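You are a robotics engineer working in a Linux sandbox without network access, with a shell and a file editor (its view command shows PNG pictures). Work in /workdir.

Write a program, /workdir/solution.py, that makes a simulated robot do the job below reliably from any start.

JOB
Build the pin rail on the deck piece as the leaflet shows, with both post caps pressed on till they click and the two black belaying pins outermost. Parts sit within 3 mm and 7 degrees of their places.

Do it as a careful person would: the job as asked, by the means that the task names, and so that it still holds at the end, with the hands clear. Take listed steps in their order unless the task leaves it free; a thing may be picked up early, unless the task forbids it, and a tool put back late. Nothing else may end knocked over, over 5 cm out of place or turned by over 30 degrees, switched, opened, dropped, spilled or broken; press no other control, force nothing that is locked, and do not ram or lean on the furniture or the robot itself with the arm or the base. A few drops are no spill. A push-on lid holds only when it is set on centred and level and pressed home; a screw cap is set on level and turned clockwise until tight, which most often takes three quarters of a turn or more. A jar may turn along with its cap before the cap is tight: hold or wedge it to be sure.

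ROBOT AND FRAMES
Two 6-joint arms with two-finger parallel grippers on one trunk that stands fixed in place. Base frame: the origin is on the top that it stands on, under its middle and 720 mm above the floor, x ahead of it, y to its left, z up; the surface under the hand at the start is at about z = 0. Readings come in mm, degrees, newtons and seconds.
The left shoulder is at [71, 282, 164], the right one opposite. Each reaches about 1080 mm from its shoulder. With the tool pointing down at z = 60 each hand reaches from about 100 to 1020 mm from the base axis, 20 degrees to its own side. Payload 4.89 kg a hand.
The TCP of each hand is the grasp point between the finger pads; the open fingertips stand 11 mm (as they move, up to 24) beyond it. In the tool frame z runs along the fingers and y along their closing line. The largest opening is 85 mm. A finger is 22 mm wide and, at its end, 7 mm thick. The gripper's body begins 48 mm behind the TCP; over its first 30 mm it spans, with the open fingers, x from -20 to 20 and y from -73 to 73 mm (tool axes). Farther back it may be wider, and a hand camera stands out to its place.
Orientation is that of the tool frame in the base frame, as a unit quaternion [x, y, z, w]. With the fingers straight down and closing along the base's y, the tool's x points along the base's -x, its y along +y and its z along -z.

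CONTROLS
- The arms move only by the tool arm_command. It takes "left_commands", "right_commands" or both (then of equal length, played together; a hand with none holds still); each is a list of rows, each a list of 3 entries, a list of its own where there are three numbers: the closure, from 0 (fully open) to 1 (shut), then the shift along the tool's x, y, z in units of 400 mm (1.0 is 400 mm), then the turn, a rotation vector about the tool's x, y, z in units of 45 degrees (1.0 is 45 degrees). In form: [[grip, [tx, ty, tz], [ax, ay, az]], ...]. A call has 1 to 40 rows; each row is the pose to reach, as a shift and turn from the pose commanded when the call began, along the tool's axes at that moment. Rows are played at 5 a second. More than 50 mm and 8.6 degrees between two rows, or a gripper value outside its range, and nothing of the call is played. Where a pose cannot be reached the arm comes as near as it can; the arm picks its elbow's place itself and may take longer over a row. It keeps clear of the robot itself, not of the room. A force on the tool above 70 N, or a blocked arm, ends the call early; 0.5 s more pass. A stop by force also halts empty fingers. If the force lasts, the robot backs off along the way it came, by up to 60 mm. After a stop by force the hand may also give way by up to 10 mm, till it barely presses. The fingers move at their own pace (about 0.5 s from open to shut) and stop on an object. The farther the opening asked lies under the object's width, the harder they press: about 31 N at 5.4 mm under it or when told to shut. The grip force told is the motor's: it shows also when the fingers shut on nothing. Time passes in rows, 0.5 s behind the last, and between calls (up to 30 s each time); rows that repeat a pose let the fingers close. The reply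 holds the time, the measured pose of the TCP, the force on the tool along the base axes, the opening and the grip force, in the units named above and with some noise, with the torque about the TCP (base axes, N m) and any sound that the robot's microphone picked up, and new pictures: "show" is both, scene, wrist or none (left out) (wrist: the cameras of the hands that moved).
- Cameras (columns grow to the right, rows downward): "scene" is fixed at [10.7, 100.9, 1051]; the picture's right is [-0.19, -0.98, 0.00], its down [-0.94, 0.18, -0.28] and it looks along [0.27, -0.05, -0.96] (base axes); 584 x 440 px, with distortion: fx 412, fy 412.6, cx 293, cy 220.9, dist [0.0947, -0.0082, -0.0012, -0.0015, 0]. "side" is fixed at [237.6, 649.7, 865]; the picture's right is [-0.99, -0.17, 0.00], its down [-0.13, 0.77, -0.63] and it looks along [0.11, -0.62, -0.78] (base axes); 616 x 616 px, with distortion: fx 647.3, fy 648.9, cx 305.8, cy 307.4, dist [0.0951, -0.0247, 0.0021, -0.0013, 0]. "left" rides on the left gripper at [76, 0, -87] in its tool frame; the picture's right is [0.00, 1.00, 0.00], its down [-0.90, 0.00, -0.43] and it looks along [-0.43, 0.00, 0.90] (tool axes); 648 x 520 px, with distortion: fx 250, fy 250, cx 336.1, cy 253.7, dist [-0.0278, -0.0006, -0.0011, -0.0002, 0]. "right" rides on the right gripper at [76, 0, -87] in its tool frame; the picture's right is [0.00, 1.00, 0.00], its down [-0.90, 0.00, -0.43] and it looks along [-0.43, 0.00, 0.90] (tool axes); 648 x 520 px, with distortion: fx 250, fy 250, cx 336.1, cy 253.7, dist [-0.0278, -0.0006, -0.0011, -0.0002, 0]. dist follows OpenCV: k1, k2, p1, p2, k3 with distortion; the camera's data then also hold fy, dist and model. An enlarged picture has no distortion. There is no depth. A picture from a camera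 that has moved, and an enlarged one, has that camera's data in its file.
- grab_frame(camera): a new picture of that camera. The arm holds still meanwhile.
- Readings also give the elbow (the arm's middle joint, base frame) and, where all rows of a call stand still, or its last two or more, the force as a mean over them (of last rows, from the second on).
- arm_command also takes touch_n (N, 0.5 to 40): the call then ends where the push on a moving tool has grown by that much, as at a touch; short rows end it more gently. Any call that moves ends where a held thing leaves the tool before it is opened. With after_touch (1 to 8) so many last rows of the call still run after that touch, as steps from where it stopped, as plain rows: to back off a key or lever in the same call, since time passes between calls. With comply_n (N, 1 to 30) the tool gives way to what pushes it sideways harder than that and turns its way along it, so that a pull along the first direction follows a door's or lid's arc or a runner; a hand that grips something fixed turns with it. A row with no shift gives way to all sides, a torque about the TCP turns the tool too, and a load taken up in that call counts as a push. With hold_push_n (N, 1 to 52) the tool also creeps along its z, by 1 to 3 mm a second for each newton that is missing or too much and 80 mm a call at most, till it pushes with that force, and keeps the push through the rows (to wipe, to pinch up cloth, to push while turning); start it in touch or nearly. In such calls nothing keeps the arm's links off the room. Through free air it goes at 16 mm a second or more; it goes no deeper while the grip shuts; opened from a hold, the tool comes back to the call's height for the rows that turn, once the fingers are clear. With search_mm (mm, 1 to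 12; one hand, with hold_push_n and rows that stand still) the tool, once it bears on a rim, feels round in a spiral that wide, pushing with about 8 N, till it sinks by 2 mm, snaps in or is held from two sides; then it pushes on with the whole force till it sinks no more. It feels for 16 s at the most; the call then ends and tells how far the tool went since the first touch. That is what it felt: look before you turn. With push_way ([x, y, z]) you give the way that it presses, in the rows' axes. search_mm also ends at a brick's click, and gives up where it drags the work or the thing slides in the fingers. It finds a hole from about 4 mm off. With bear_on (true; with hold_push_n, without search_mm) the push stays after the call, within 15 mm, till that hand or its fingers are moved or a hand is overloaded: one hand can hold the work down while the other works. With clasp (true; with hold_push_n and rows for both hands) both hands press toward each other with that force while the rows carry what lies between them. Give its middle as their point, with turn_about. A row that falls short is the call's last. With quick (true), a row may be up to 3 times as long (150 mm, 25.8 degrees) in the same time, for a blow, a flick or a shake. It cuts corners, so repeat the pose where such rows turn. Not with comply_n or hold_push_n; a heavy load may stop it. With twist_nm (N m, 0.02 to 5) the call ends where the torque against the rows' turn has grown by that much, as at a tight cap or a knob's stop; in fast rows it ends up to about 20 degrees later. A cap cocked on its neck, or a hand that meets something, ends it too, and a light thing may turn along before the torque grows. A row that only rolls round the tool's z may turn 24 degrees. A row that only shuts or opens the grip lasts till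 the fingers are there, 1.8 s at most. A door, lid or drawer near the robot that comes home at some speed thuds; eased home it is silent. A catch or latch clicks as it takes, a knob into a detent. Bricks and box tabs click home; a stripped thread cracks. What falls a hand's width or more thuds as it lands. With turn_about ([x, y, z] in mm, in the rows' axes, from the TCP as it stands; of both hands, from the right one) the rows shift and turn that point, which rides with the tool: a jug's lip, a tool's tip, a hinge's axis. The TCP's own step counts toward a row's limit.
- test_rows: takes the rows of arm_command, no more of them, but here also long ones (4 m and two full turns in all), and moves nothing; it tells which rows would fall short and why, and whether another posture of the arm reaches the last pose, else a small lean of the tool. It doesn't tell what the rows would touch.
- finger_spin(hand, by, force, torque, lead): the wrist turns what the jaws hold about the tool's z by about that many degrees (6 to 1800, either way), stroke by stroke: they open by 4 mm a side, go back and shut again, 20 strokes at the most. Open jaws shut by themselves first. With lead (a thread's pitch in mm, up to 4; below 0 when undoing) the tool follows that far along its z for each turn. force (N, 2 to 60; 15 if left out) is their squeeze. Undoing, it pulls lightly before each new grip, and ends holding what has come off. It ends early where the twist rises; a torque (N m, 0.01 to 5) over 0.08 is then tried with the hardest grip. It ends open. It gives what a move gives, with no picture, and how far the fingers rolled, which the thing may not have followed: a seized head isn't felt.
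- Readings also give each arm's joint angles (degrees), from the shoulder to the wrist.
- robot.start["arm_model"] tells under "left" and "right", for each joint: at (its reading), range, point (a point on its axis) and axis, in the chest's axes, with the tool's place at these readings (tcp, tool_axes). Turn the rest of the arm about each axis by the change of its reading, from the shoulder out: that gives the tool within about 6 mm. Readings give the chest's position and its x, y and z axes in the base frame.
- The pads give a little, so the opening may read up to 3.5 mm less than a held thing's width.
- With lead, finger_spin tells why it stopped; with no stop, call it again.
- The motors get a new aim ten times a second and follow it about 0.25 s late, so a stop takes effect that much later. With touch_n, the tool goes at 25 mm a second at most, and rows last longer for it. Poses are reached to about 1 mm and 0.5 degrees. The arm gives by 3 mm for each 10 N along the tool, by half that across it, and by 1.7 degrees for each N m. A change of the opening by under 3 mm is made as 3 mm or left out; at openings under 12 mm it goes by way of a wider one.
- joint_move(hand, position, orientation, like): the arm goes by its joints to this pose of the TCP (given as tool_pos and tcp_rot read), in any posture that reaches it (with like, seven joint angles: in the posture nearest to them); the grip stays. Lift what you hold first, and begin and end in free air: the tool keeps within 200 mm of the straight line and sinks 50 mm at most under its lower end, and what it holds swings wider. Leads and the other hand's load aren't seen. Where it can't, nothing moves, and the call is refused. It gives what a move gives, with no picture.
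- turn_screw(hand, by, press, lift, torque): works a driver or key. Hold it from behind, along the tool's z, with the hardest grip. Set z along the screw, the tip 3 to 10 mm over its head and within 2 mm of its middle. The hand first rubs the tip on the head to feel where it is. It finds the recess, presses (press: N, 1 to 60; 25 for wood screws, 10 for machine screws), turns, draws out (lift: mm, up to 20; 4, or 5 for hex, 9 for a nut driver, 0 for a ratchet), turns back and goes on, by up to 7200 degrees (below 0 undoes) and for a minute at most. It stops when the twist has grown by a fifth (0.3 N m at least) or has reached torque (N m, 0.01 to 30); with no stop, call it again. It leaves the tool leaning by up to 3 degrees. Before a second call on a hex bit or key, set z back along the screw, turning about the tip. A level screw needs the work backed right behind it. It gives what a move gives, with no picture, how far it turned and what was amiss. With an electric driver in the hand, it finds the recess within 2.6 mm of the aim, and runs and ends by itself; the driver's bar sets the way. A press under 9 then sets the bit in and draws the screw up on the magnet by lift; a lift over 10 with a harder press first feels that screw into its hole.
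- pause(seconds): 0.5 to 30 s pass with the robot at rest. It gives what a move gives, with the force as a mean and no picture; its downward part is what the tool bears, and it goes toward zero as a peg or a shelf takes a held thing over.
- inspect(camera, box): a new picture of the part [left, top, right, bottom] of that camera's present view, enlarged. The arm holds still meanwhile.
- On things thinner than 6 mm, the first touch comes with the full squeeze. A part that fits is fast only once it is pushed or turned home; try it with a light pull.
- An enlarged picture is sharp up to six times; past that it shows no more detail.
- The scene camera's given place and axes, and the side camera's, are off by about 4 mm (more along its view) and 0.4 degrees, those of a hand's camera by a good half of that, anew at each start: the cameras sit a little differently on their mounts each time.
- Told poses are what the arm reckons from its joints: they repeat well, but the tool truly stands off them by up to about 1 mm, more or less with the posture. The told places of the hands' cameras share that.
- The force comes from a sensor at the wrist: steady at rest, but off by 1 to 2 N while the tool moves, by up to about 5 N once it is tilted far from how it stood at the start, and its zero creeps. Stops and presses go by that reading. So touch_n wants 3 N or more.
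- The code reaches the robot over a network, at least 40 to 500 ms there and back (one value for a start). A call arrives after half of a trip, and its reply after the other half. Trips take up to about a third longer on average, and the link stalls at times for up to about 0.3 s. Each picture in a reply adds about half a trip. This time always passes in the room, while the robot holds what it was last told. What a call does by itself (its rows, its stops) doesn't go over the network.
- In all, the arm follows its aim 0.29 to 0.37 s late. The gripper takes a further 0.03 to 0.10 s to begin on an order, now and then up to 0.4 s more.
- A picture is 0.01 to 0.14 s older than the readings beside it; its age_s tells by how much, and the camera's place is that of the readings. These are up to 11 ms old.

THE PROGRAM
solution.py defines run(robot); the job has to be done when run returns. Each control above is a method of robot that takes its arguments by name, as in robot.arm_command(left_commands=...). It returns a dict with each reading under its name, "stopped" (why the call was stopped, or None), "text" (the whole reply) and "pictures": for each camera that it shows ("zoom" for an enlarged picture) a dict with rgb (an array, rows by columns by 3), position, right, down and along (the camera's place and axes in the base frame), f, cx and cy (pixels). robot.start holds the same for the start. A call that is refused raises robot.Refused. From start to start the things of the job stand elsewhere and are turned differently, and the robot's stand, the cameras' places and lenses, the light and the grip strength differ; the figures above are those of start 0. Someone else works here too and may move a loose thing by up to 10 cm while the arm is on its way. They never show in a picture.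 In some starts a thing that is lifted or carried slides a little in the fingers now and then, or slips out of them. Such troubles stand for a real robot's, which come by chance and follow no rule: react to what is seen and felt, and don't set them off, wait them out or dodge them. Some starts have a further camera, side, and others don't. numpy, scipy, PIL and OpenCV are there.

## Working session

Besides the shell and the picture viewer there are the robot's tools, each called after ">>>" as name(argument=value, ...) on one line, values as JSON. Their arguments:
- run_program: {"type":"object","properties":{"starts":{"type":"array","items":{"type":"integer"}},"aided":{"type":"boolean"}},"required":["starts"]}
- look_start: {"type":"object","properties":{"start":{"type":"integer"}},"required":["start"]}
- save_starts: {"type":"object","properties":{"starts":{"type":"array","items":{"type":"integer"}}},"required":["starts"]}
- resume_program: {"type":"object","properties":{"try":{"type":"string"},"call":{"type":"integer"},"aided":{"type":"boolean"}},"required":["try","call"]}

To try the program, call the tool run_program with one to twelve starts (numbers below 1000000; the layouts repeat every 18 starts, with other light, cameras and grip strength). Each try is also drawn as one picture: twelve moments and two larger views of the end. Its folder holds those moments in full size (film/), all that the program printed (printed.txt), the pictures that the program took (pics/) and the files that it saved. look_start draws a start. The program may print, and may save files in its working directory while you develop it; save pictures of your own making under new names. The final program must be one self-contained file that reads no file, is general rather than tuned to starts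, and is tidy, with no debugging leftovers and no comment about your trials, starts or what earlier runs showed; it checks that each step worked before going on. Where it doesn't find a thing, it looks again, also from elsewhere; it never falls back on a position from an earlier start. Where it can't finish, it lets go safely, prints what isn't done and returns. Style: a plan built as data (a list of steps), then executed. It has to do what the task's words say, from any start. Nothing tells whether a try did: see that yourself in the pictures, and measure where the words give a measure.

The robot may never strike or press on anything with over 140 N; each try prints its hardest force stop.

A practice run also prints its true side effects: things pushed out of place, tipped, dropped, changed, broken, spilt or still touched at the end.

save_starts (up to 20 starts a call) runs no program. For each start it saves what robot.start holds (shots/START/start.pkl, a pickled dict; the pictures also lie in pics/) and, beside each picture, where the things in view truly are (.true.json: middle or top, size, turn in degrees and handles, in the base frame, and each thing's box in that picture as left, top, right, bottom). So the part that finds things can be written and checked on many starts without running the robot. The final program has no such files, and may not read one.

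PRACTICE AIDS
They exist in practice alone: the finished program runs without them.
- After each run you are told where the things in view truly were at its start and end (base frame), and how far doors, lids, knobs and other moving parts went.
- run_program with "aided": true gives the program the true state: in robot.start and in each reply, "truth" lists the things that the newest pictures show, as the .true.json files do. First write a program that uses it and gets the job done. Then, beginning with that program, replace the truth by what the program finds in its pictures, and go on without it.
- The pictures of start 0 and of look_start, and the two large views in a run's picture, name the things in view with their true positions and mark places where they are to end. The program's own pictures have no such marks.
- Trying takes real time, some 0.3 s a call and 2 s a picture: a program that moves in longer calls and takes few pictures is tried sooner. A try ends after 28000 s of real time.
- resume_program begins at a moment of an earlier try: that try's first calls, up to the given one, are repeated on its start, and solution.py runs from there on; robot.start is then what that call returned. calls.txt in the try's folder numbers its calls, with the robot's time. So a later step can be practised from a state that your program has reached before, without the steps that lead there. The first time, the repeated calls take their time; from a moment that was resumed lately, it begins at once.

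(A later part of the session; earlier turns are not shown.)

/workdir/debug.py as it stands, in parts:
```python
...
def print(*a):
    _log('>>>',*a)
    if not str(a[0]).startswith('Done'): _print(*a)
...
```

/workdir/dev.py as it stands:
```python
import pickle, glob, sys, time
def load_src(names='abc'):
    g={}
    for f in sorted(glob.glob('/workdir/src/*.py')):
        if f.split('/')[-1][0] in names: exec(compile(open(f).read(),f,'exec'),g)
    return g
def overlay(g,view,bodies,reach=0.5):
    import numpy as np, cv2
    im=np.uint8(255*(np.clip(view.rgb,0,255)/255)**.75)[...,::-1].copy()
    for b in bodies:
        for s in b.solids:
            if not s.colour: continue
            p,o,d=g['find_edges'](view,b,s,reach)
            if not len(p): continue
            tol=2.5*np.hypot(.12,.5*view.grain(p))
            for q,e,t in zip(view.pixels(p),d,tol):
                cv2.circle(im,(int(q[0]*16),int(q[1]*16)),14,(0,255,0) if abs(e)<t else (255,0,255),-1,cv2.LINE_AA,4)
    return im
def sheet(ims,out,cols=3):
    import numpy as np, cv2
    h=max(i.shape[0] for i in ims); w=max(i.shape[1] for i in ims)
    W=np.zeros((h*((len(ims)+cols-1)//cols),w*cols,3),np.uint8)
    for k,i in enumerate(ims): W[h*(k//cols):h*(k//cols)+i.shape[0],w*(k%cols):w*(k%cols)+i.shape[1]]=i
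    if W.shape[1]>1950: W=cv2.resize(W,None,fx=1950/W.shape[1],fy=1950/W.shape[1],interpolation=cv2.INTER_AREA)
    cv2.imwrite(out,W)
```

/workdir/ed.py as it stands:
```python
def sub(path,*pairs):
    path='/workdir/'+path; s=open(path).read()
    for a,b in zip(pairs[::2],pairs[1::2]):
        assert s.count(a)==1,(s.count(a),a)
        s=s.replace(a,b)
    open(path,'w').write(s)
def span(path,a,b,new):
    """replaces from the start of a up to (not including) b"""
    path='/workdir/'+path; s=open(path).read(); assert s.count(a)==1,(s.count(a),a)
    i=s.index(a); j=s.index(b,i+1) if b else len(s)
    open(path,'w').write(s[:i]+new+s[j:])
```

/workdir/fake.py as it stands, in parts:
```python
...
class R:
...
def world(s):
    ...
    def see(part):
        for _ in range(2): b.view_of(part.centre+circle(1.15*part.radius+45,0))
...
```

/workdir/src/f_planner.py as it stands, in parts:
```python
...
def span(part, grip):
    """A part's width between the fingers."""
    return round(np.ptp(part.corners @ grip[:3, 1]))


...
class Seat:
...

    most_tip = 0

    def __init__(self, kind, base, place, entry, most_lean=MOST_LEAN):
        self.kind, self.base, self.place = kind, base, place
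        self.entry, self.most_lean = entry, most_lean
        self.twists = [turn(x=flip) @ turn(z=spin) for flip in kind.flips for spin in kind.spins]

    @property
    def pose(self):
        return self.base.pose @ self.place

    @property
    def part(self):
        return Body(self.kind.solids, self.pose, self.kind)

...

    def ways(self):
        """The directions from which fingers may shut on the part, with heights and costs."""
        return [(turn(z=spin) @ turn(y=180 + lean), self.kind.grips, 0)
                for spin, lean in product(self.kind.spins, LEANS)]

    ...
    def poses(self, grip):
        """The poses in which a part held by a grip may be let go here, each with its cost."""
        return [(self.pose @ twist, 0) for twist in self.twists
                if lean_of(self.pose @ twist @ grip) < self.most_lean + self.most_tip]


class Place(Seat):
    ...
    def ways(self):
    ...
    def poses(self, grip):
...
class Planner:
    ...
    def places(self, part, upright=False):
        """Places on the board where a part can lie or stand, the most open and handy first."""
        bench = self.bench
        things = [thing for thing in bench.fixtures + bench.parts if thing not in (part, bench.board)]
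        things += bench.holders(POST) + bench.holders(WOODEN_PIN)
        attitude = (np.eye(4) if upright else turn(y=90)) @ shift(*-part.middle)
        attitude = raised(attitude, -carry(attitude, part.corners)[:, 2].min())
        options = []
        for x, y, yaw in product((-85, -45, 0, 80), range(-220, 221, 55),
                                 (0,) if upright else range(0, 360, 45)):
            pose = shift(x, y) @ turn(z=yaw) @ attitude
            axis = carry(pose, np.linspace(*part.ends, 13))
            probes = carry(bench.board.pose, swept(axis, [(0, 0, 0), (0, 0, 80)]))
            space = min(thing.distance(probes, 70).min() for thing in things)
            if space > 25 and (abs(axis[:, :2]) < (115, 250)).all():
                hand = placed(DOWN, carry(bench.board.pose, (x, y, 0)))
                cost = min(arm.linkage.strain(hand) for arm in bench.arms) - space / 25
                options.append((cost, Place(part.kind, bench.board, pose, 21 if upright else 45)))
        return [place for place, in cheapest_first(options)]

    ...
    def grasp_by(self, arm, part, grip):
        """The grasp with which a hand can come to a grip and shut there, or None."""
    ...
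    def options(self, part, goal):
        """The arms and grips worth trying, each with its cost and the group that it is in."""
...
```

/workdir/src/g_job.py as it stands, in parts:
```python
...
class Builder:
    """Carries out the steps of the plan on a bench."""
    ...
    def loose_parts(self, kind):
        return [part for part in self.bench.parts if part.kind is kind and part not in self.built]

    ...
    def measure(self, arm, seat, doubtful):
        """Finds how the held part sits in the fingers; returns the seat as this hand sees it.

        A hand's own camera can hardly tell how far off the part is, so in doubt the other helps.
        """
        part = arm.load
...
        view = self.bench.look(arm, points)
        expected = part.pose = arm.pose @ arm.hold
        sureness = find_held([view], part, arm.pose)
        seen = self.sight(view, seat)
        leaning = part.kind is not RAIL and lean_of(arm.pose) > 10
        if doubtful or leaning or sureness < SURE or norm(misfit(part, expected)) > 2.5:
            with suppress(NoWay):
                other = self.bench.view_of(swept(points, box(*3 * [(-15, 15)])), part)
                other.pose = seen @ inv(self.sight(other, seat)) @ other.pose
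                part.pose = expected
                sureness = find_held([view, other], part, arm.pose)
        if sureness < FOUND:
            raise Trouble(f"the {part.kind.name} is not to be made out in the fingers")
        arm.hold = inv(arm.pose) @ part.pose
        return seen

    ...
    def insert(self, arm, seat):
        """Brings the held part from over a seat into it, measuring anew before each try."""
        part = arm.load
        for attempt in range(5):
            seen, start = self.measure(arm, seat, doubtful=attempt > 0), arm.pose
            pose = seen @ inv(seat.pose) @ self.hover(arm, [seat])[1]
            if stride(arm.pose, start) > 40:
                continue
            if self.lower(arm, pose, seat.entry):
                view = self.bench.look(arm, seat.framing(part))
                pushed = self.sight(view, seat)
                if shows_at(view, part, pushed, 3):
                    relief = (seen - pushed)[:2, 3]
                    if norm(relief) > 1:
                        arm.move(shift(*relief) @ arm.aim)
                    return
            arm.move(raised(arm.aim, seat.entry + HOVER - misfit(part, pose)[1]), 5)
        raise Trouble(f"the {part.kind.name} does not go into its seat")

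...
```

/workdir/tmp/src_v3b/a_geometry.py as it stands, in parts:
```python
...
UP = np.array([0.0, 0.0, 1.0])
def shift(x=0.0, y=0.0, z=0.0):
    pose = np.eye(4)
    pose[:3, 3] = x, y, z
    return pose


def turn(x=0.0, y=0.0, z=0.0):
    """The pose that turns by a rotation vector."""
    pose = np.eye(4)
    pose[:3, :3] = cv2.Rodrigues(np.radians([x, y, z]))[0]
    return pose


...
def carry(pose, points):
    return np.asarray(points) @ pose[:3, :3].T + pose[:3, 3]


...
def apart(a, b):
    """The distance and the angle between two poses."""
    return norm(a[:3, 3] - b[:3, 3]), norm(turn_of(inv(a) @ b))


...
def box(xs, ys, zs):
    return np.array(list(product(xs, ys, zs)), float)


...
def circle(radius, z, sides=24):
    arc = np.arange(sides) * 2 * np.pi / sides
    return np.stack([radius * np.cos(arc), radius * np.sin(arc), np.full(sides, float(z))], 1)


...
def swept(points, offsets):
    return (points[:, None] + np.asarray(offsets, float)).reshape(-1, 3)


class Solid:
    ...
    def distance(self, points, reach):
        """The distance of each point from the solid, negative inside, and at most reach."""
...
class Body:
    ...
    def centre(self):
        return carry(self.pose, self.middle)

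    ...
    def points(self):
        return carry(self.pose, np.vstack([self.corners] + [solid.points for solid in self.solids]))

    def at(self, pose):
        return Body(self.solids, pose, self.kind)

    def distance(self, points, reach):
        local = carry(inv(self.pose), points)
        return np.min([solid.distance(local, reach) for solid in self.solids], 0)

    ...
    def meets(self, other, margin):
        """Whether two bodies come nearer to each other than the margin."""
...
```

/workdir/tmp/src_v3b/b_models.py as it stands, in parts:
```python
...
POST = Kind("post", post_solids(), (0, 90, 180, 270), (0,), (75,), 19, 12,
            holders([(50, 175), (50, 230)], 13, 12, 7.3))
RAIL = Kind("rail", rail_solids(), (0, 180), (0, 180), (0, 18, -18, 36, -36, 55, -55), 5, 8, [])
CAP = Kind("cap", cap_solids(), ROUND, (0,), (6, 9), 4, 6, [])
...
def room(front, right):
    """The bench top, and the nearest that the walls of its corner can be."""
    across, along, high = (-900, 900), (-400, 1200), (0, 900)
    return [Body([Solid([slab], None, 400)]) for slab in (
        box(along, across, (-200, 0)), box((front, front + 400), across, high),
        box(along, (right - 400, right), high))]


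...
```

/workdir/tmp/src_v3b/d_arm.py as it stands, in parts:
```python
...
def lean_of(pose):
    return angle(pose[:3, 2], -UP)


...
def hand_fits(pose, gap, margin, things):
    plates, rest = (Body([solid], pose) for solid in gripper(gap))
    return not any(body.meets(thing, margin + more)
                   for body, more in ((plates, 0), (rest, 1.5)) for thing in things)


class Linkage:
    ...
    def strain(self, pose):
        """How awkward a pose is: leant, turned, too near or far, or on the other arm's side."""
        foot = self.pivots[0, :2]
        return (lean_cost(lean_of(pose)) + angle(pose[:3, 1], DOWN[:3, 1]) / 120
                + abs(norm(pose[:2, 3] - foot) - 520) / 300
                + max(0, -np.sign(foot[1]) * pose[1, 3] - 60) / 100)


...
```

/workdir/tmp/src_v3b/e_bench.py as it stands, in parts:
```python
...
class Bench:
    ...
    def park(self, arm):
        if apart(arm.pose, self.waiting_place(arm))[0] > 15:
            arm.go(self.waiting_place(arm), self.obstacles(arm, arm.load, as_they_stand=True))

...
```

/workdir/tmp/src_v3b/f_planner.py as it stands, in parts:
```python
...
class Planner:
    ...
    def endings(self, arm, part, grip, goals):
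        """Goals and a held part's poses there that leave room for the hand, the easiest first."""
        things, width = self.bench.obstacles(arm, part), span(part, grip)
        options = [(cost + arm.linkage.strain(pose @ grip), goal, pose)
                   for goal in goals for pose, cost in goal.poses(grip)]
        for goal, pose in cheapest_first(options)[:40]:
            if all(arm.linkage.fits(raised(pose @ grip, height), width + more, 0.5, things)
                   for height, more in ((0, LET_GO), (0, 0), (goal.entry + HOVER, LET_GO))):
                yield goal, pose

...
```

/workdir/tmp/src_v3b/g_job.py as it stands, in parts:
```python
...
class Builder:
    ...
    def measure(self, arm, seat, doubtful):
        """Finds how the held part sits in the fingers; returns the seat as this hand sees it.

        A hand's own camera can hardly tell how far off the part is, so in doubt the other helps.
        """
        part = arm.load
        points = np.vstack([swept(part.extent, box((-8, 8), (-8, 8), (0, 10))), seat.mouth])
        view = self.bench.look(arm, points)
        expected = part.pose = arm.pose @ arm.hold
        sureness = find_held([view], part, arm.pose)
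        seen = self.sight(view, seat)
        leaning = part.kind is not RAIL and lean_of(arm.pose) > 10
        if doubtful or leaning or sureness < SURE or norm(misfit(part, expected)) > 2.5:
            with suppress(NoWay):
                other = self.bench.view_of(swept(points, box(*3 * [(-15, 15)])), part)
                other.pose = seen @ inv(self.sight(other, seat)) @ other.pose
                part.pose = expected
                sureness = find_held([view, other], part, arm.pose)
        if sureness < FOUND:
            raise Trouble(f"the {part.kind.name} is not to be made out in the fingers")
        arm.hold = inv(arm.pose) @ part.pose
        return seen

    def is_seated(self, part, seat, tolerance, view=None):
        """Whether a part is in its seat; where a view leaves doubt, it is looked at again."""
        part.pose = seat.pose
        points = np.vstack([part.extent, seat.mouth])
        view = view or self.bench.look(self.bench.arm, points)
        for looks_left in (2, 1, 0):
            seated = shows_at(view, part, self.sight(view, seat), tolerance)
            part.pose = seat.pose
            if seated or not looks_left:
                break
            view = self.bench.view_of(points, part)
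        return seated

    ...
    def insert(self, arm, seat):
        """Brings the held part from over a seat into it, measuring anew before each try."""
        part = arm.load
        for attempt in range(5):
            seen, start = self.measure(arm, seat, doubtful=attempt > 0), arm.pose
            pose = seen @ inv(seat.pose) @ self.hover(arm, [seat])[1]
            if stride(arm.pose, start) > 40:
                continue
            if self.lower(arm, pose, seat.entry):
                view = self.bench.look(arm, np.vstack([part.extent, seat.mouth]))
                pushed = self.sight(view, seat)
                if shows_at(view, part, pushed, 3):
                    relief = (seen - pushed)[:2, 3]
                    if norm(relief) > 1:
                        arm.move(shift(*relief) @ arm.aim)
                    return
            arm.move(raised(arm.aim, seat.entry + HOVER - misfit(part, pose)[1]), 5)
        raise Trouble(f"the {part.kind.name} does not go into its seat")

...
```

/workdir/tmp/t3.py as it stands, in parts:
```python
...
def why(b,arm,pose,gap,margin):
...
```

View /workdir/tmp/m.jpg

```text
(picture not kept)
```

```bash
cd /workdir && python3 - <<'E'
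from ed import *
span('src/f_planner.py','    @property\n    def mouth','    def ways(self):\n        """The directions','''    def framing(self, part):
        """Points round a part and round the mouth of the seat, for a picture to take in."""
        mouth = self.pose[:3, 3] + circle(38 if self.kind is POST else 28, self.entry)
        return np.vstack([mouth, swept(part.extent, box((-8, 8), (-8, 8), (0, 10)))])

''')
sub('src/f_planner.py','''        options = [(cost + arm.linkage.strain(pose @ grip), goal, pose)
                   for goal in goals for pose, cost in goal.poses(grip)]
''','''        options = []
        for goal in goals:
            for pose, cost in goal.poses(grip):
                turning = apart(arm.pose, pose @ grip)[1] if arm.load else 0
                options.append((cost + arm.linkage.strain(pose @ grip) + turning / 200, goal, pose))
''')
sub('src/g_job.py','''        points = np.vstack([swept(part.extent, box((-8, 8), (-8, 8), (0, 10))), seat.mouth])
''','''        points = seat.framing(part)
''','points = np.vstack([part.extent, seat.mouth])','points = seat.framing(part)','np.vstack([part.extent, seat.mouth]))','seat.framing(part))')
sub('fake.py','np.vstack([swept(part.extent,box((-8,8),(-8,8),(0,10))),seat.mouth])','seat.framing(part)')
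E
grep -n "mouth" src/*.py fake.py; cat tmp/t3.py | head -30
```

```text
src/f_planner.py:54:        """Points round a part and round the mouth of the seat, for a picture to take in."""
src/f_planner.py:55:        mouth = self.pose[:3, 3] + circle(38 if self.kind is POST else 28, self.entry)
src/f_planner.py:56:        return np.vstack([mouth, swept(part.extent, box((-8, 8), (-8, 8), (0, 10)))])
import sys; sys.path.insert(0,'/workdir')
from fake import *
def why(b,arm,pose,gap,margin):
    things=b.obstacles(arm,arm.load,True); names={id(x):n for n,x in zip('floor front right board deck leaflet trunk'.split(),b.room+b.fixtures)}
    N=lambda t:names.get(id(t),t.kind.name if t.kind else 'other arm')
    out=[('hand',N(t)) for t in things if not hand_fits(pose,gap,margin,[t])]
    j=arm.linkage.solve(pose)
    if j is None: return out+['no ik']
    balls=arm.linkage.balls(j)
    out+=[('link',(8+t.distance(balls[8:],60).argmin())/8,N(t),t.distance(balls[8:],60).min().round()) for t in things if t.distance(balls[8:],60).min()<60]
    if Body(gripper(gap),pose).distance(balls[:16],60).min()<60: out.append('foot')
    if arm.load:
        load=arm.load.at(pose@arm.hold); out+=[('load',N(t)) for t in things if load.meets(t,margin)]
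        if load.distance(balls,60).min()<60: out.append('load-links')
    return out,j.round()
if __name__=='__main__':
  b,B,plan=world(3)
  for step in plan:
    try: B.done[step.name]=step.action(B,step.seat); B.planner.tried.clear(); b.looks.clear()
    except Trouble as e:
        arm=b.arm; print(arm.name,P(arm.pose))
        for z in range(0,200,20): print(z,why(b,arm,raised(arm.pose,z),12,-1))
        break
  print(B.log)
  arm=b.arms[0]; arm.load=None
  for p in ((165,-230),(165,-175),(215,-280),(230,-230),(230,-175)): print(p,why(b,arm,shift(*p,130)@DOWN,12,0))
```

```bash
cd /workdir && cat > mc.py <<'E'
"""mc.py kind seeds... : a dropped part at a random resting pose, planned offline"""
from fake import *
def settle(b,part,xy,yaw,rng):
    things=[b.room[0]]+b.fixtures+[p for p in b.parts if p is not part]; k=part.kind
    def drop(pitch,roll):
        att=turn(z=yaw)@turn(y=90+pitch)@turn(z=roll)@shift(*-part.middle); p=part.at(shift(*xy,0)@att); pts=p.points[::3]
        z=-pts[:,2].min()+.1
        while z<90:
            d=min(t.distance(pts+(0,0,z),5).min() for t in things)
            if d>0: return z,shift(*xy,z)@att
            z+=max(.5,-d)
        return z,None
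    if k is CAP: ways=[(p,0) for p in [(-90,),(0,),(15,)][rng.integers(3)]]
    else:
        roll=90*(rng.random()<.2) if k is RAIL else 0; ways=[(p,roll) for p in (0,-3.5,3,-7,7,-12,12,-20,20,-30,30)]
    z,pose=min((drop(*w) for w in ways),key=lambda x:x[0])
    if pose is None: return False
    part.pose=pose
    if any(part.meets(t,0) for t in things): return False
    pts=part.points; near=np.min([t.distance(pts,5) for t in things],0)<1.6; loc=carry(inv(pose),pts[near])-part.middle
    w=pts[near]-part.centre
    if k is CAP: return near.any() and norm(w[:,:2].mean(0))<7
    side=np.cross(pose[:3,2],UP)
    return near.any() and loc[:,2].min()<0<loc[:,2].max() and (w@side).min()<1 and (w@side).max()>-1
def scene(name,seed):
    rng=np.random.default_rng(seed); np.random.seed(seed); s=seed%18; b,B,plan=world(s)
    n={'post':rng.integers(2),'rail':2,'cap':rng.integers(3,5),'pin':rng.integers(7,13)}[name]
    for st in plan[:n]:
        if st.action is Builder.mount: p=B.loose_parts(st.seat.kind)[0]; p.pose=st.seat.pose; B.done[st.name]=p
    step=plan[n]; part=B.loose_parts(step.seat.kind)[0]; a,c=part.centre[:2],step.seat.pose[:2,3]
    while not settle(b,part,a+(c-a)*rng.random()+rng.normal(0,20 if name=='rail' else 45,2),rng.uniform(0,360),rng): pass
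    for arm in b.arms: b.park(arm)
    return b,B,step,part
if __name__=='__main__':
    for seed in map(int,sys.argv[2:]):
        b,B,step,part=scene(sys.argv[1],seed); t=time.time(); where=f'{(part.centre-b.deck.pose[:3,3]*(1,1,0)).round()} z{part.pose[:3,2].round(1)}'; res='ok'
        try:
            B.see(part)
            if step.action(B,step.seat) is not part: res='FAIL other taken'
        except Trouble as e: res=f'FAIL {e}'
        print(sys.argv[1],seed,f'L{seed%18} {time.time()-t:.0f}s',res,where,' '.join(B.log).replace(' lean0','').replace('wooden ','').replace('black ',''),flush=True)
E
(timeout 560 python3 mc.py pin $(seq 0 35) > tmp/m1.txt 2>&1 & timeout 560 python3 mc.py post $(seq 0 35) > tmp/m2.txt 2>&1; wait); cat tmp/m1.txt tmp/m2.txt | sed 's/  */ /g; s/ low-\?[0-9]*//g' | cut -c1-175
```

```text
pin 0 L0 13s FAIL other taken [ 5. -244. 32.] z[ 0.8 -0.5 -0.3] pin r lean10 ->place lean10 [ 80. -55.] pin r lean30 ->holder lean60 help55/0.1 pin r ->seat
pin 1 L1 13s ok [37. 21. 37.] z[ 0.9 0.1 -0.5] pin r lean15 ->place lean10 [80. -0.] pin r lean30 ->holder lean60 help69/0.1 pin r ->seat
pin 2 L2 8s FAIL other taken [-122. -9. 5.] z[-0.1 -1. 0.1] pin r ->seat
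pin 3 L3 33s FAIL other taken [ -44. -179. 28.] z[ 0.7 0.6 -0.5] pin l ->place lean20 [80. 0.] pin l ->place [ 80. -55.] pin r lean45 ->holder lean45 help90/0.0 pin l ->seat
pin 4 L4 22s ok [ 31. -11. 40.] z[-0.7 0.7 0.2] pin r lean19 ->place [ 80. -55.] pin r lean45 ->holder lean45 help90/0.0 pin r ->seat
pin 5 L5 5s FAIL other taken [-13. -70. 41.] z[-0.7 0.7 0.1] pin r lean57 ->holder lean30 help54/0.0 pin r ->seat
pin 6 L6 7s FAIL other taken [ 67. -51. 15.] z[ 0.6 -0.8 0.1] pin r lean42 ->holder lean45 help90/0.0 pin r ->seat
pin 7 L7 14s ok [-25. -27. 41.] z[ 0.7 -0.7 0.1] pin r lean27 ->place lean14 [ 80. -55.] pin r lean30 ->holder lean60 help56/0.0 pin r ->seat
pin 8 L8 9s FAIL other taken [ -25. -166. 15.] z[0.4 0.9 0.1] pin r ->seat
pin 9 L9 78s ok [20. 10. 41.] z[-0.9 0.4 0.1] pin r lean52 ->place lean45 [ 80. -55.] pin r lean45 ->holder lean45 help65/0.0 pin r ->seat
pin 10 L10 10s FAIL other taken [ 1. -85. 54.] z[ 0.6 0.7 -0.5] pin r ->seat
pin 11 L11 9s FAIL the wooden pin lies where no hand can take it [ 3. -58. 41.] z[ 0.9 -0.4 0.1] 
pin 12 L12 6s ok [ 85. -100. 15.] z[0.1 1. 0.1] pin r lean42 ->holder lean45 help130/0.0 pin r ->seat
pin 13 L13 184s ok [15. 60. 41.] z[ 0.9 -0.3 0.1] pin r lean42 ->place lean30 [ 80. -55.] pin r lean45 ->holder lean45 help90/0.0 pin l ->seat
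pin 14 L14 14s FAIL other taken [-132. -74. 10.] z[-0.9 -0.3 -0.1] pin r lean8 ->place lean10 [ 80. -55.] pin r lean45 ->holder lean45 help88/0.1 pin r ->seat
pin 15 L15 8s FAIL the wooden pin lies where no hand can take it [ 0. -83. 54.] z[ 0.5 0.7 -0.5] 
pin 16 L16 15s ok [105. -73. 15.] z[1. 0.1 0.1] pin r lean27 ->holder lean60 help72/0.1 pin l ->seat
pin 17 L17 6s ok [ -74. -169. 36.] z[0.9 0.1 0.5] pin l lean36 ->holder lean30 help108/0.2 pin l ->seat
pin 18 L0 18s FAIL other taken [-97. -87. 15.] z[-0.9 -0.4 0.1] pin l lean4 ->place [80. 55.] pin l lean45 ->holder lean45 help90/0.0 pin r ->seat
pin 19 L1 6s FAIL other taken [ -28. -101. 41.] z[-0.2 -1. 0.1] pin r lean27 ->holder lean60 help75/0.1 pin r ->seat
pin 20 L2 12s FAIL other taken [ -43. -188. 15.] z[0.9 0.4 0.1] pin r lean4 ->place [80. 0.] pin r lean30 ->holder lean60 help80/0.0 pin r ->seat
pin 21 L3 11s FAIL other taken [ 76. -63. 15.] z[ 1. -0.1 0.1] pin r lean42 ->holder lean45 help90/0.0 pin l ->seat
pin 22 L4 8s FAIL other taken [ -28. -143. 15.] z[ 1. -0.1 0.1] pin r ->seat
pin 23 L5 18s FAIL other taken [-104. -135. 15.] z[ 0.6 -0.8 0.1] pin r lean23 ->holder lean60 help102/0.1 pin r ->seat
post 0 L0 4s ok [ 62. 201. 32.] z[ 0.9 -0.5 0. ] post l lean30 ->seat lean60 help69/0.1
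post 1 L1 3s ok [ -7. 176. 20.] z[-0.9 0.5 0. ] post r lean30 ->seat lean60 help74/0.0
post 2 L2 4s ok [ 84. 219. 25.] z[-0.5 -0.8 0.1] post l lean38 ->seat lean45 help64/0.0
post 3 L3 7s ok [-14. 109. 46.] z[-0.9 0.4 0. ] post r lean45 ->seat lean45 help63/0.0
post 4 L4 4s ok [31. 33. 46.] z[-0.7 0.7 0. ] post r lean45 ->seat lean45 help64/0.0
post 5 L5 4s ok [ 48. 216. 31.] z[-0.7 0.7 -0.1] post r lean37 ->seat lean60 help54/0.0
post 6 L6 9s ok [ 32. 118. 45.] z[-0.5 0.9 -0.2] post l lean3 ->place lean15 [-85. -55.] post l lean30 ->seat lean60 help69/0.1
post 7 L7 4s ok [120. 207. 21.] z[-1. 0.2 0.1] post l lean27 ->seat lean60 help52/0.1
post 8 L8 4s ok [25. 86. 46.] z[-0.8 0.6 0. ] post r lean45 ->seat lean45 help64/0.0
post 9 L9 9s ok [53. 58. 37.] z[ 0.7 -0.4 -0.5] post r ->place [ 80. -55.] post r lean45 ->seat lean45 help64/0.0
post 10 L10 8s ok [ 22. 114. 46.] z[ 0.7 0.7 -0.1] post l lean52 ->seat lean45 help80/0.3
post 11 L11 3s ok [ 1. -6. 46.] z[ 0.9 -0.4 0. ] post r lean45 ->seat lean45 help87/0.0
post 12 L12 4s ok [ 81. 279. 20.] z[ 0.1 0.9 -0.3] post l lean50 ->seat lean60 help68/0.1
post 13 L13 3s ok [ 14. 187. 25.] z[ 0.9 -0.3 0.1] post l lean38 ->seat lean45 help89/0.0
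post 14 L14 7s ok [-114. -37. 27.] z[-0.8 -0.3 -0.5] post l ->place [ 80. -55.] post l lean45 ->seat lean45 help87/0.0
post 15 L15 3s ok [ -3. 204. 20.] z[0.6 0.8 0. ] post l lean45 ->seat lean45 help87/0.0
post 16 L16 3s ok [101. 300. 11.] z[1. 0.1 0. ] post l lean45 ->seat lean45 help87/0.0
post 17 L17 11s ok [-30. 74. 46.] z[-0.7 0.7 -0.1] post r lean7 ->place [80. -0.] post r lean30 ->seat lean60 help101/0.0
post 18 L0 3s ok [ 47. 221. 32.] z[0.7 0.7 0.2] post l lean33 ->seat lean45 help88/0.1
post 19 L1 3s ok [ 16. 226. 20.] z[-0.2 -1. 0. ] post l lean45 ->seat lean45 help87/0.0
post 20 L2 4s ok [ 67. 233. 32.] z[ 0.9 0.4 -0.2] post l lean57 ->seat lean45 help88/0.1
post 21 L3 5s ok [ 93. -25. 20.] z[ 1. -0.1 0. ] post r lean30 ->seat lean60 help68/0.1
post 22 L4 3s ok [ 27. 284. 27.] z[ 0.9 -0.1 -0.5] post l lean60 ->seat lean60 help71/0.0
post 23 L5 4s ok [11. 45. 46.] z[-1. 0.3 0. ] post r lean45 ->seat lean45 help63/0.0
post 24 L6 3s ok [17. -1. 46.] z[-0.9 -0.4 0. ] post r lean45 ->seat lean45 help63/0.0
post 25 L7 8s ok [-55. 204. 30.] z[ 0.3 0.9 -0.3] post l lean5 ->place lean15 [ 80. -55.] post l lean45 ->seat lean45 help63/0.1
post 26 L8 8s ok [126. 281. 11.] z[-1. -0.3 0. ] post l ->place [80. 55.] post l lean45 ->seat lean45 help64/0.0
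post 27 L9 3s ok [ 4. 180. 20.] z[ 0.2 -1. 0. ] post l lean30 ->seat lean60 help68/0.1
post 28 L10 7s ok [-10. 147. 37.] z[-0.4 0.8 -0.5] post l ->place [ 80. -55.] post l lean45 ->seat lean45 help63/0.1
post 29 L11 3s ok [ 21. 167. 28.] z[1. 0.1 0.2] post l lean33 ->seat lean45 help87/0.0
post 30 L12 4s ok [ 45. 136. 20.] z[ 0.7 -0.7 0. ] post r lean60 ->seat lean30 help73/0.0
post 31 L13 3s ok [ 69. 276. 21.] z[-0.3 0.9 -0.3] post l lean50 ->seat lean60 help52/0.1
post 32 L14 4s ok [23. 15. 46.] z[-1. 0.3 0. ] post r lean45 ->seat lean45 help64/0.0
post 33 L15 3s ok [ 7. 45. 46.] z[-0.6 0.8 0. ] post r lean30 ->seat lean60 help54/0.0
post 34 L16 4s ok [ 22. -62. 46.] z[ 1. -0.2 -0.2] post r lean42 ->seat lean60 help68/0.1
post 35 L17 3s ok [30. 70. 46.] z[ 0.4 -0.9 0. ] post l lean45 ->seat lean45 help85/0.2
```

```bash
cd /workdir && sed -i "s/if step.action(B,step.seat) is not part: res/if step.action(B,step.seat) is not part and b.is_astray(part): res/" mc.py && cat > tmp/t4.py <<'E'
import sys; sys.path.insert(0,'/workdir'); sys.path.insert(0,'/workdir/tmp')
from mc import *
from t3 import why
from collections import Counter
for seed in map(int,sys.argv[2:]):
    b,B,step,part=scene(sys.argv[1],seed); pl=B.planner; goals=pl.places(part)[:12]
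    print('==',seed,step.name,(part.centre-b.deck.pose[:3,3]*(1,1,0)).round(),part.pose[:3,2].round(2),'deck',b.deck.pose[:2,3])
    C=Counter(); ok=[]
    for cost,(arm,_,n,rank),grip in pl.options(part,goals[0]):
        pose=part.pose@grip
        if lean_of(pose)>62 or np.random.rand()>.25: continue
        r=why(b,arm,pose,span(part,grip),.7); r=r[0] if isinstance(r,tuple) else r
        r=tuple(sorted({x if isinstance(x,str) else x[1] if x[0]=='hand' else 'L-'+x[2] for x in r if x[1]!=part.kind.name or not hand_fits(pose,span(part,grip),.7,[p for p in b.parts if p is not part and p.kind is part.kind])}))
        if not r: r=('OK' if pl.grasp_by(arm,part,grip) else 'no approach',)
        C[r]+=1
    print([(k,v) for k,v in C.most_common() if len(k)<2])
E
(python3 tmp/t4.py pin 2 8 10 > tmp/m1.txt 2>&1 & python3 tmp/t4.py pin 11 15 22 > tmp/m2.txt 2>&1; wait); cat tmp/m1.txt tmp/m2.txt | cut -c1-250; grep -h "misfit measure" runs/01[89]*/log.txt | awk '{gsub(/[\[\]]/," "); n=NF; if ($(n-3)>1.6 || $(n-2)>1.8 || $(n-2)<-1.8) print}' | head -20; grep -l slipped runs/*/printed.txt | while read f; do echo $f $(grep -o 'the [a-z ]* slipped' $f | sed 's/the //; s/ slipped/,/'); done
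```

```text
== 2 set a black pin in hole 1 [-122.   -9.    5.] [-0.1 -1.   0.1] deck [330. -50.]
[(('board',), 47), (('floor',), 1)]
== 8 set a wooden pin in hole 2 [ -25. -166.   15.] [0.4 0.9 0.1] deck [330.   0.]
[(('board',), 80)]
== 10 set a wooden pin in hole 2 [  1. -85.  54.] [ 0.6  0.7 -0.5] deck [330. 100.]
[(('deck',), 18), (('rail',), 6), (('post',), 4)]
== 11 set a wooden pin in hole 5 [  3. -58.  41.] [ 0.9 -0.4  0.1] deck [330.   0.]
[(('deck',), 181), (('post',), 2), (('no approach',), 1)]
== 15 set a wooden pin in hole 5 [  0. -83.  54.] [ 0.5  0.7 -0.5] deck [280.  50.]
[(('deck',), 17), (('post',), 1)]
== 22 set a wooden pin in hole 4 [ -28. -143.   15.] [ 1.  -0.1  0.1] deck [330.   0.]
[(('board',), 92), (('deck',), 3), (('no approach',), 1)]
 155 237s  misfit measure rail   3.95 27.13  q 0.85
 277 570s  misfit measure cap  15.19 12.24  q 0.35
 393 694s  misfit measure black pin  4.06 5.13  q 0.77
runs/007_start11/printed.txt cap,
runs/013_start3/printed.txt rail,
runs/013_start4/printed.txt post, post,
runs/013_start7/printed.txt post,
runs/018_start3/printed.txt cap, cap, cap,
runs/018_start7/printed.txt cap,
runs/019_start4/printed.txt cap,
```

```bash
cd /workdir && (timeout 570 python3 mc.py cap $(seq 100 150) > tmp/m1.txt 2>&1 & timeout 570 python3 mc.py rail $(seq 100 150) > tmp/m2.txt 2>&1; wait); cat tmp/m1.txt tmp/m2.txt | sed 's/  */ /g; s/ low-\?[0-9]*//g; s/ cap \([lr]\)/ \1/g; s/ rail \([lr]\)/ \1/g; s/->place\( lean[0-9]*\)\? \[[^]]*\]/->P/g' | cut -c1-140
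```

```text
cap 100 L10 6s ok [ 15. 159. 20.] z[0.4 0.9 0. ] l lean30 ->P l ->seat
cap 101 L11 5s ok [ 59. 120. 20.] z[ 0.9 -0.5 0. ] l lean30 ->P l ->seat
cap 102 L12 3s FAIL other taken [-68. -68. 20.] z[-1. 0.2 0. ] r ->seat
cap 103 L13 2s ok [-112. 158. 22.] z[0. 0. 1.] l ->seat
cap 104 L14 17s ok [-42. 169. 19.] z[ 0. -1. -0.3] l ->P l lean30 ->P l ->seat
cap 105 L15 8s ok [-33. 245. 19.] z[ 0.3 0.9 -0.3] l lean60 ->P l ->seat
cap 106 L16 6s ok [254. 265. 12.] z[0. 0. 1.] l lean30 ->P l ->seat
cap 107 L17 5s ok [23. 67. 46.] z[0.9 0.5 0. ] r lean33 ->P r ->seat
cap 108 L0 5s ok [ 52. 257. 19.] z[0.9 0.5 0. ] l lean41 ->P l ->seat
cap 109 L1 6s ok [-75. 156. 19.] z[ 0.3 0.9 -0.3] r lean45 ->P r ->seat
cap 110 L2 5s ok [ 44. 329. 10.] z[-0.9 0.3 0. ] l lean15 ->P l ->seat
cap 111 L3 16s ok [-32. 48. 48.] z[0. 0. 1.] r lean15 ->seat lean15 help48/1.0
cap 112 L4 2s FAIL other taken [ 12. -70. 45.] z[-1. 0. -0.3] l ->seat
cap 113 L5 2s FAIL other taken [-226. 244. 12.] z[0. 0. 1.] l ->seat
cap 114 L6 5s ok [ 14. 177. 20.] z[0.8 0.6 0. ] l lean30 ->P l ->seat
cap 115 L7 18s ok [ 31. 190. 20.] z[0.7 0.7 0. ] l ->P l lean15 ->P l ->seat
cap 116 L8 3s FAIL other taken [-77. -93. 19.] z[-0.8 -0.6 -0.3] l lean15 ->seat lean15 help77/0.1
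cap 117 L9 17s ok [-38. 212. 19.] z[ 0.8 -0.6 -0.3] l ->P l lean30 ->P l ->seat
cap 118 L10 6s ok [-148. 196. 10.] z[ 0.9 0.2 -0.3] l lean45 ->P l ->seat
cap 119 L11 3s ok [ 42. 198. 22.] z[0. 0. 1.] l ->seat
cap 120 L12 3s ok [-127. 263. 12.] z[0. 0. 1.] l lean15 ->seat lean15 help77/0.1
cap 121 L13 2s ok [-52. 182. 22.] z[0. 0. 1.] l ->seat
cap 122 L14 3s ok [-13. 127. 48.] z[0. 0. 1.] l lean15 ->seat lean15 help85/0.1
cap 123 L15 3s ok [-18. 276. 12.] z[0. 0. 1.] l lean15 ->seat lean15 help84/0.1
cap 124 L16 20s ok [-49. 145. 19.] z[ 0.9 -0.4 -0.3] l ->P l lean30 ->P l ->seat
cap 125 L17 6s ok [-88. 104. 20.] z[ 0.2 -1. 0. ] r lean15 ->P r ->seat
cap 126 L0 2s FAIL other taken [ 89. 287. 10.] z[ 0.8 0.6 -0.3] l ->seat
cap 127 L1 2s ok [50. 50. 22.] z[0. 0. 1.] r ->seat
cap 128 L2 5s ok [ 19. 258. 20.] z[-0.9 -0.5 0. ] l lean30 ->P l ->seat
cap 129 L3 3s FAIL other taken [-12. -47. 48.] z[0. 0. 1.] l ->seat
cap 130 L4 2s FAIL other taken [ 19. 161. 21.] z[0. 0. 1.] l ->seat
cap 131 L5 5s ok [-53. 256. 19.] z[ 1. -0.1 0. ] l lean30 ->P l ->seat
cap 132 L6 2s FAIL other taken [32. 38. 45.] z[-0.7 -0.6 -0.3] l ->seat
cap 133 L7 7s ok [-70. 290. 10.] z[0.1 1. 0. ] l lean45 ->P l ->seat
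cap 134 L8 8s ok [-78. 147. 20.] z[ 0.3 -1. 0. ] r lean33 ->P r ->seat
cap 135 L9 2s ok [-64. 241. 22.] z[0. 0. 1.] l ->seat
cap 136 L10 3s FAIL other taken [-18. 153. 21.] z[0. 0. 1.] l ->seat
cap 137 L11 15s ok [20. 75. 45.] z[-1. 0.1 -0.3] r lean15 ->P r lean30 ->P r ->seat
cap 138 L12 17s ok [-104. 91. 19.] z[-0.8 -0.5 -0.3] r ->P r lean30 ->P r ->seat
cap 139 L13 2s FAIL other taken [-103. 140. 20.] z[0.9 0.5 0. ] l ->seat
cap 140 L14 18s ok [96. 53. 19.] z[-0.9 -0.4 0. ] l ->P l lean30 ->P l ->seat
cap 141 L15 22s ok [-58. 247. 19.] z[-0.8 -0.6 -0.3] l lean14 ->P l lean30 ->P l ->seat
cap 142 L16 2s FAIL other taken [ 5. 16. 48.] z[0. 0. 1.] l ->seat
cap 143 L17 4s FAIL other taken [32. 3. 45.] z[ 0.7 -0.7 -0.3] l lean15 ->seat lean15 help77/0.2
cap 144 L0 2s ok [116. 209. 22.] z[0. 0. 1.] l ->seat
cap 145 L1 2s ok [-47. 147. 22.] z[0. 0. 1.] r ->seat
cap 146 L2 5s ok [-61. 222. 20.] z[0.5 0.8 0. ] l lean30 ->P l ->seat
cap 147 L3 19s ok [-12. 150. 19.] z[-0.2 0.9 -0.3] l ->P l lean30 ->P l ->seat
cap 148 L4 16s ok [ 27. 143. 20.] z[ 0.9 -0.3 0. ] l ->P l lean30 ->P l ->seat
cap 149 L5 2s ok [-68. 151. 22.] z[0. 0. 1.] r ->seat
cap 150 L6 2s FAIL other taken [106. -62. 19.] z[-0.1 -1. -0.3] l ->seat
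rail 100 L10 2s ok [ 4. 22. 42.] z[ 1. -0.1 0. ] l ->seat
rail 101 L11 2s ok [-4. -6. 42.] z[ 0.9 -0.5 0. ] r ->seat
rail 102 L12 7s ok [-90. 43. 37.] z[ 0.9 -0.5 0.2] r lean15 ->P r ->seat
```

```bash
cd /workdir && python3 - <<'E'
from ed import *
sub('mc.py',"    for arm in b.arms: b.park(arm)\n","    for arm in b.arms: b.park(arm)\n    B.loose_parts=lambda kind:[part]\n")
E
timeout 100 python3 -X faulthandler -c "
import faulthandler; faulthandler.dump_traceback_later(80)
import sys; sys.argv=['mc.py','rail','103']
from mc import *
b,B,step,part=scene('rail',103); print((part.centre-b.deck.pose[:3,3]*(1,1,0)).round(),P(part.pose),flush=True)
print(step.action(B,step.seat))
" 2>&1 | cut -c1-150 | head -24 & timeout 100 python3 mc.py cap 102 112 113 116 126 129 130 132 136 139 142 143 150| sed 's/  */ /g; s/ low-\?[0-9]*//g; s/ cap \([lr]\)/ \1/g; s/->place\( lean[0-9]*\)\? \[[^]]*\]/->P/g' | cut -c1-140; wait
```

```text
[-125.   13.   29.] [155.  63.  29.] z[0.8 0.6 0.1] y[-0.6  0.8  0. ]
Timeout (0:01:20)!
Thread 0x00007fcfd76c3780 (most recent call first):
  File "/workdir/src/d_arm.py", line 57 in forward
  File "/workdir/src/d_arm.py", line 64 in solve
  File "/workdir/src/d_arm.py", line 97 in fits
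  File "/workdir/src/d_arm.py", line 131 in allows
  File "/workdir/src/d_arm.py", line 162 in routes
  File "/workdir/src/f_planner.py", line 227 in goal_for
  File "/workdir/src/f_planner.py", line 237 in next_move
  File "/workdir/src/g_job.py", line 257 in mount
  File "<string>", line 6 in <module>
cap 102 L12 6s ok [-68. -68. 20.] z[-1. 0.2 0. ] r lean30 ->P r ->seat
cap 112 L4 34s ok [ 12. -70. 45.] z[-1. 0. -0.3] r lean15 ->P r ->P r lean21 ->P r ->seat
cap 113 L5 2s ok [-226. 244. 12.] z[0. 0. 1.] l ->seat
cap 116 L8 5s ok [-77. -93. 19.] z[-0.8 -0.6 -0.3] l lean30 ->P l ->seat
cap 126 L0 5s ok [ 89. 287. 10.] z[ 0.8 0.6 -0.3] l lean45 ->P l ->seat
cap 129 L3 19s ok [-12. -47. 48.] z[0. 0. 1.] l lean30 ->P l ->seat
cap 130 L4 2s ok [ 19. 161. 21.] z[0. 0. 1.] l ->seat
cap 132 L6 17s ok [32. 38. 45.] z[-0.7 -0.6 -0.3] r lean33 ->P r lean15 ->P r ->seat
cap 136 L10 2s ok [-18. 153. 21.] z[0. 0. 1.] l ->seat
```

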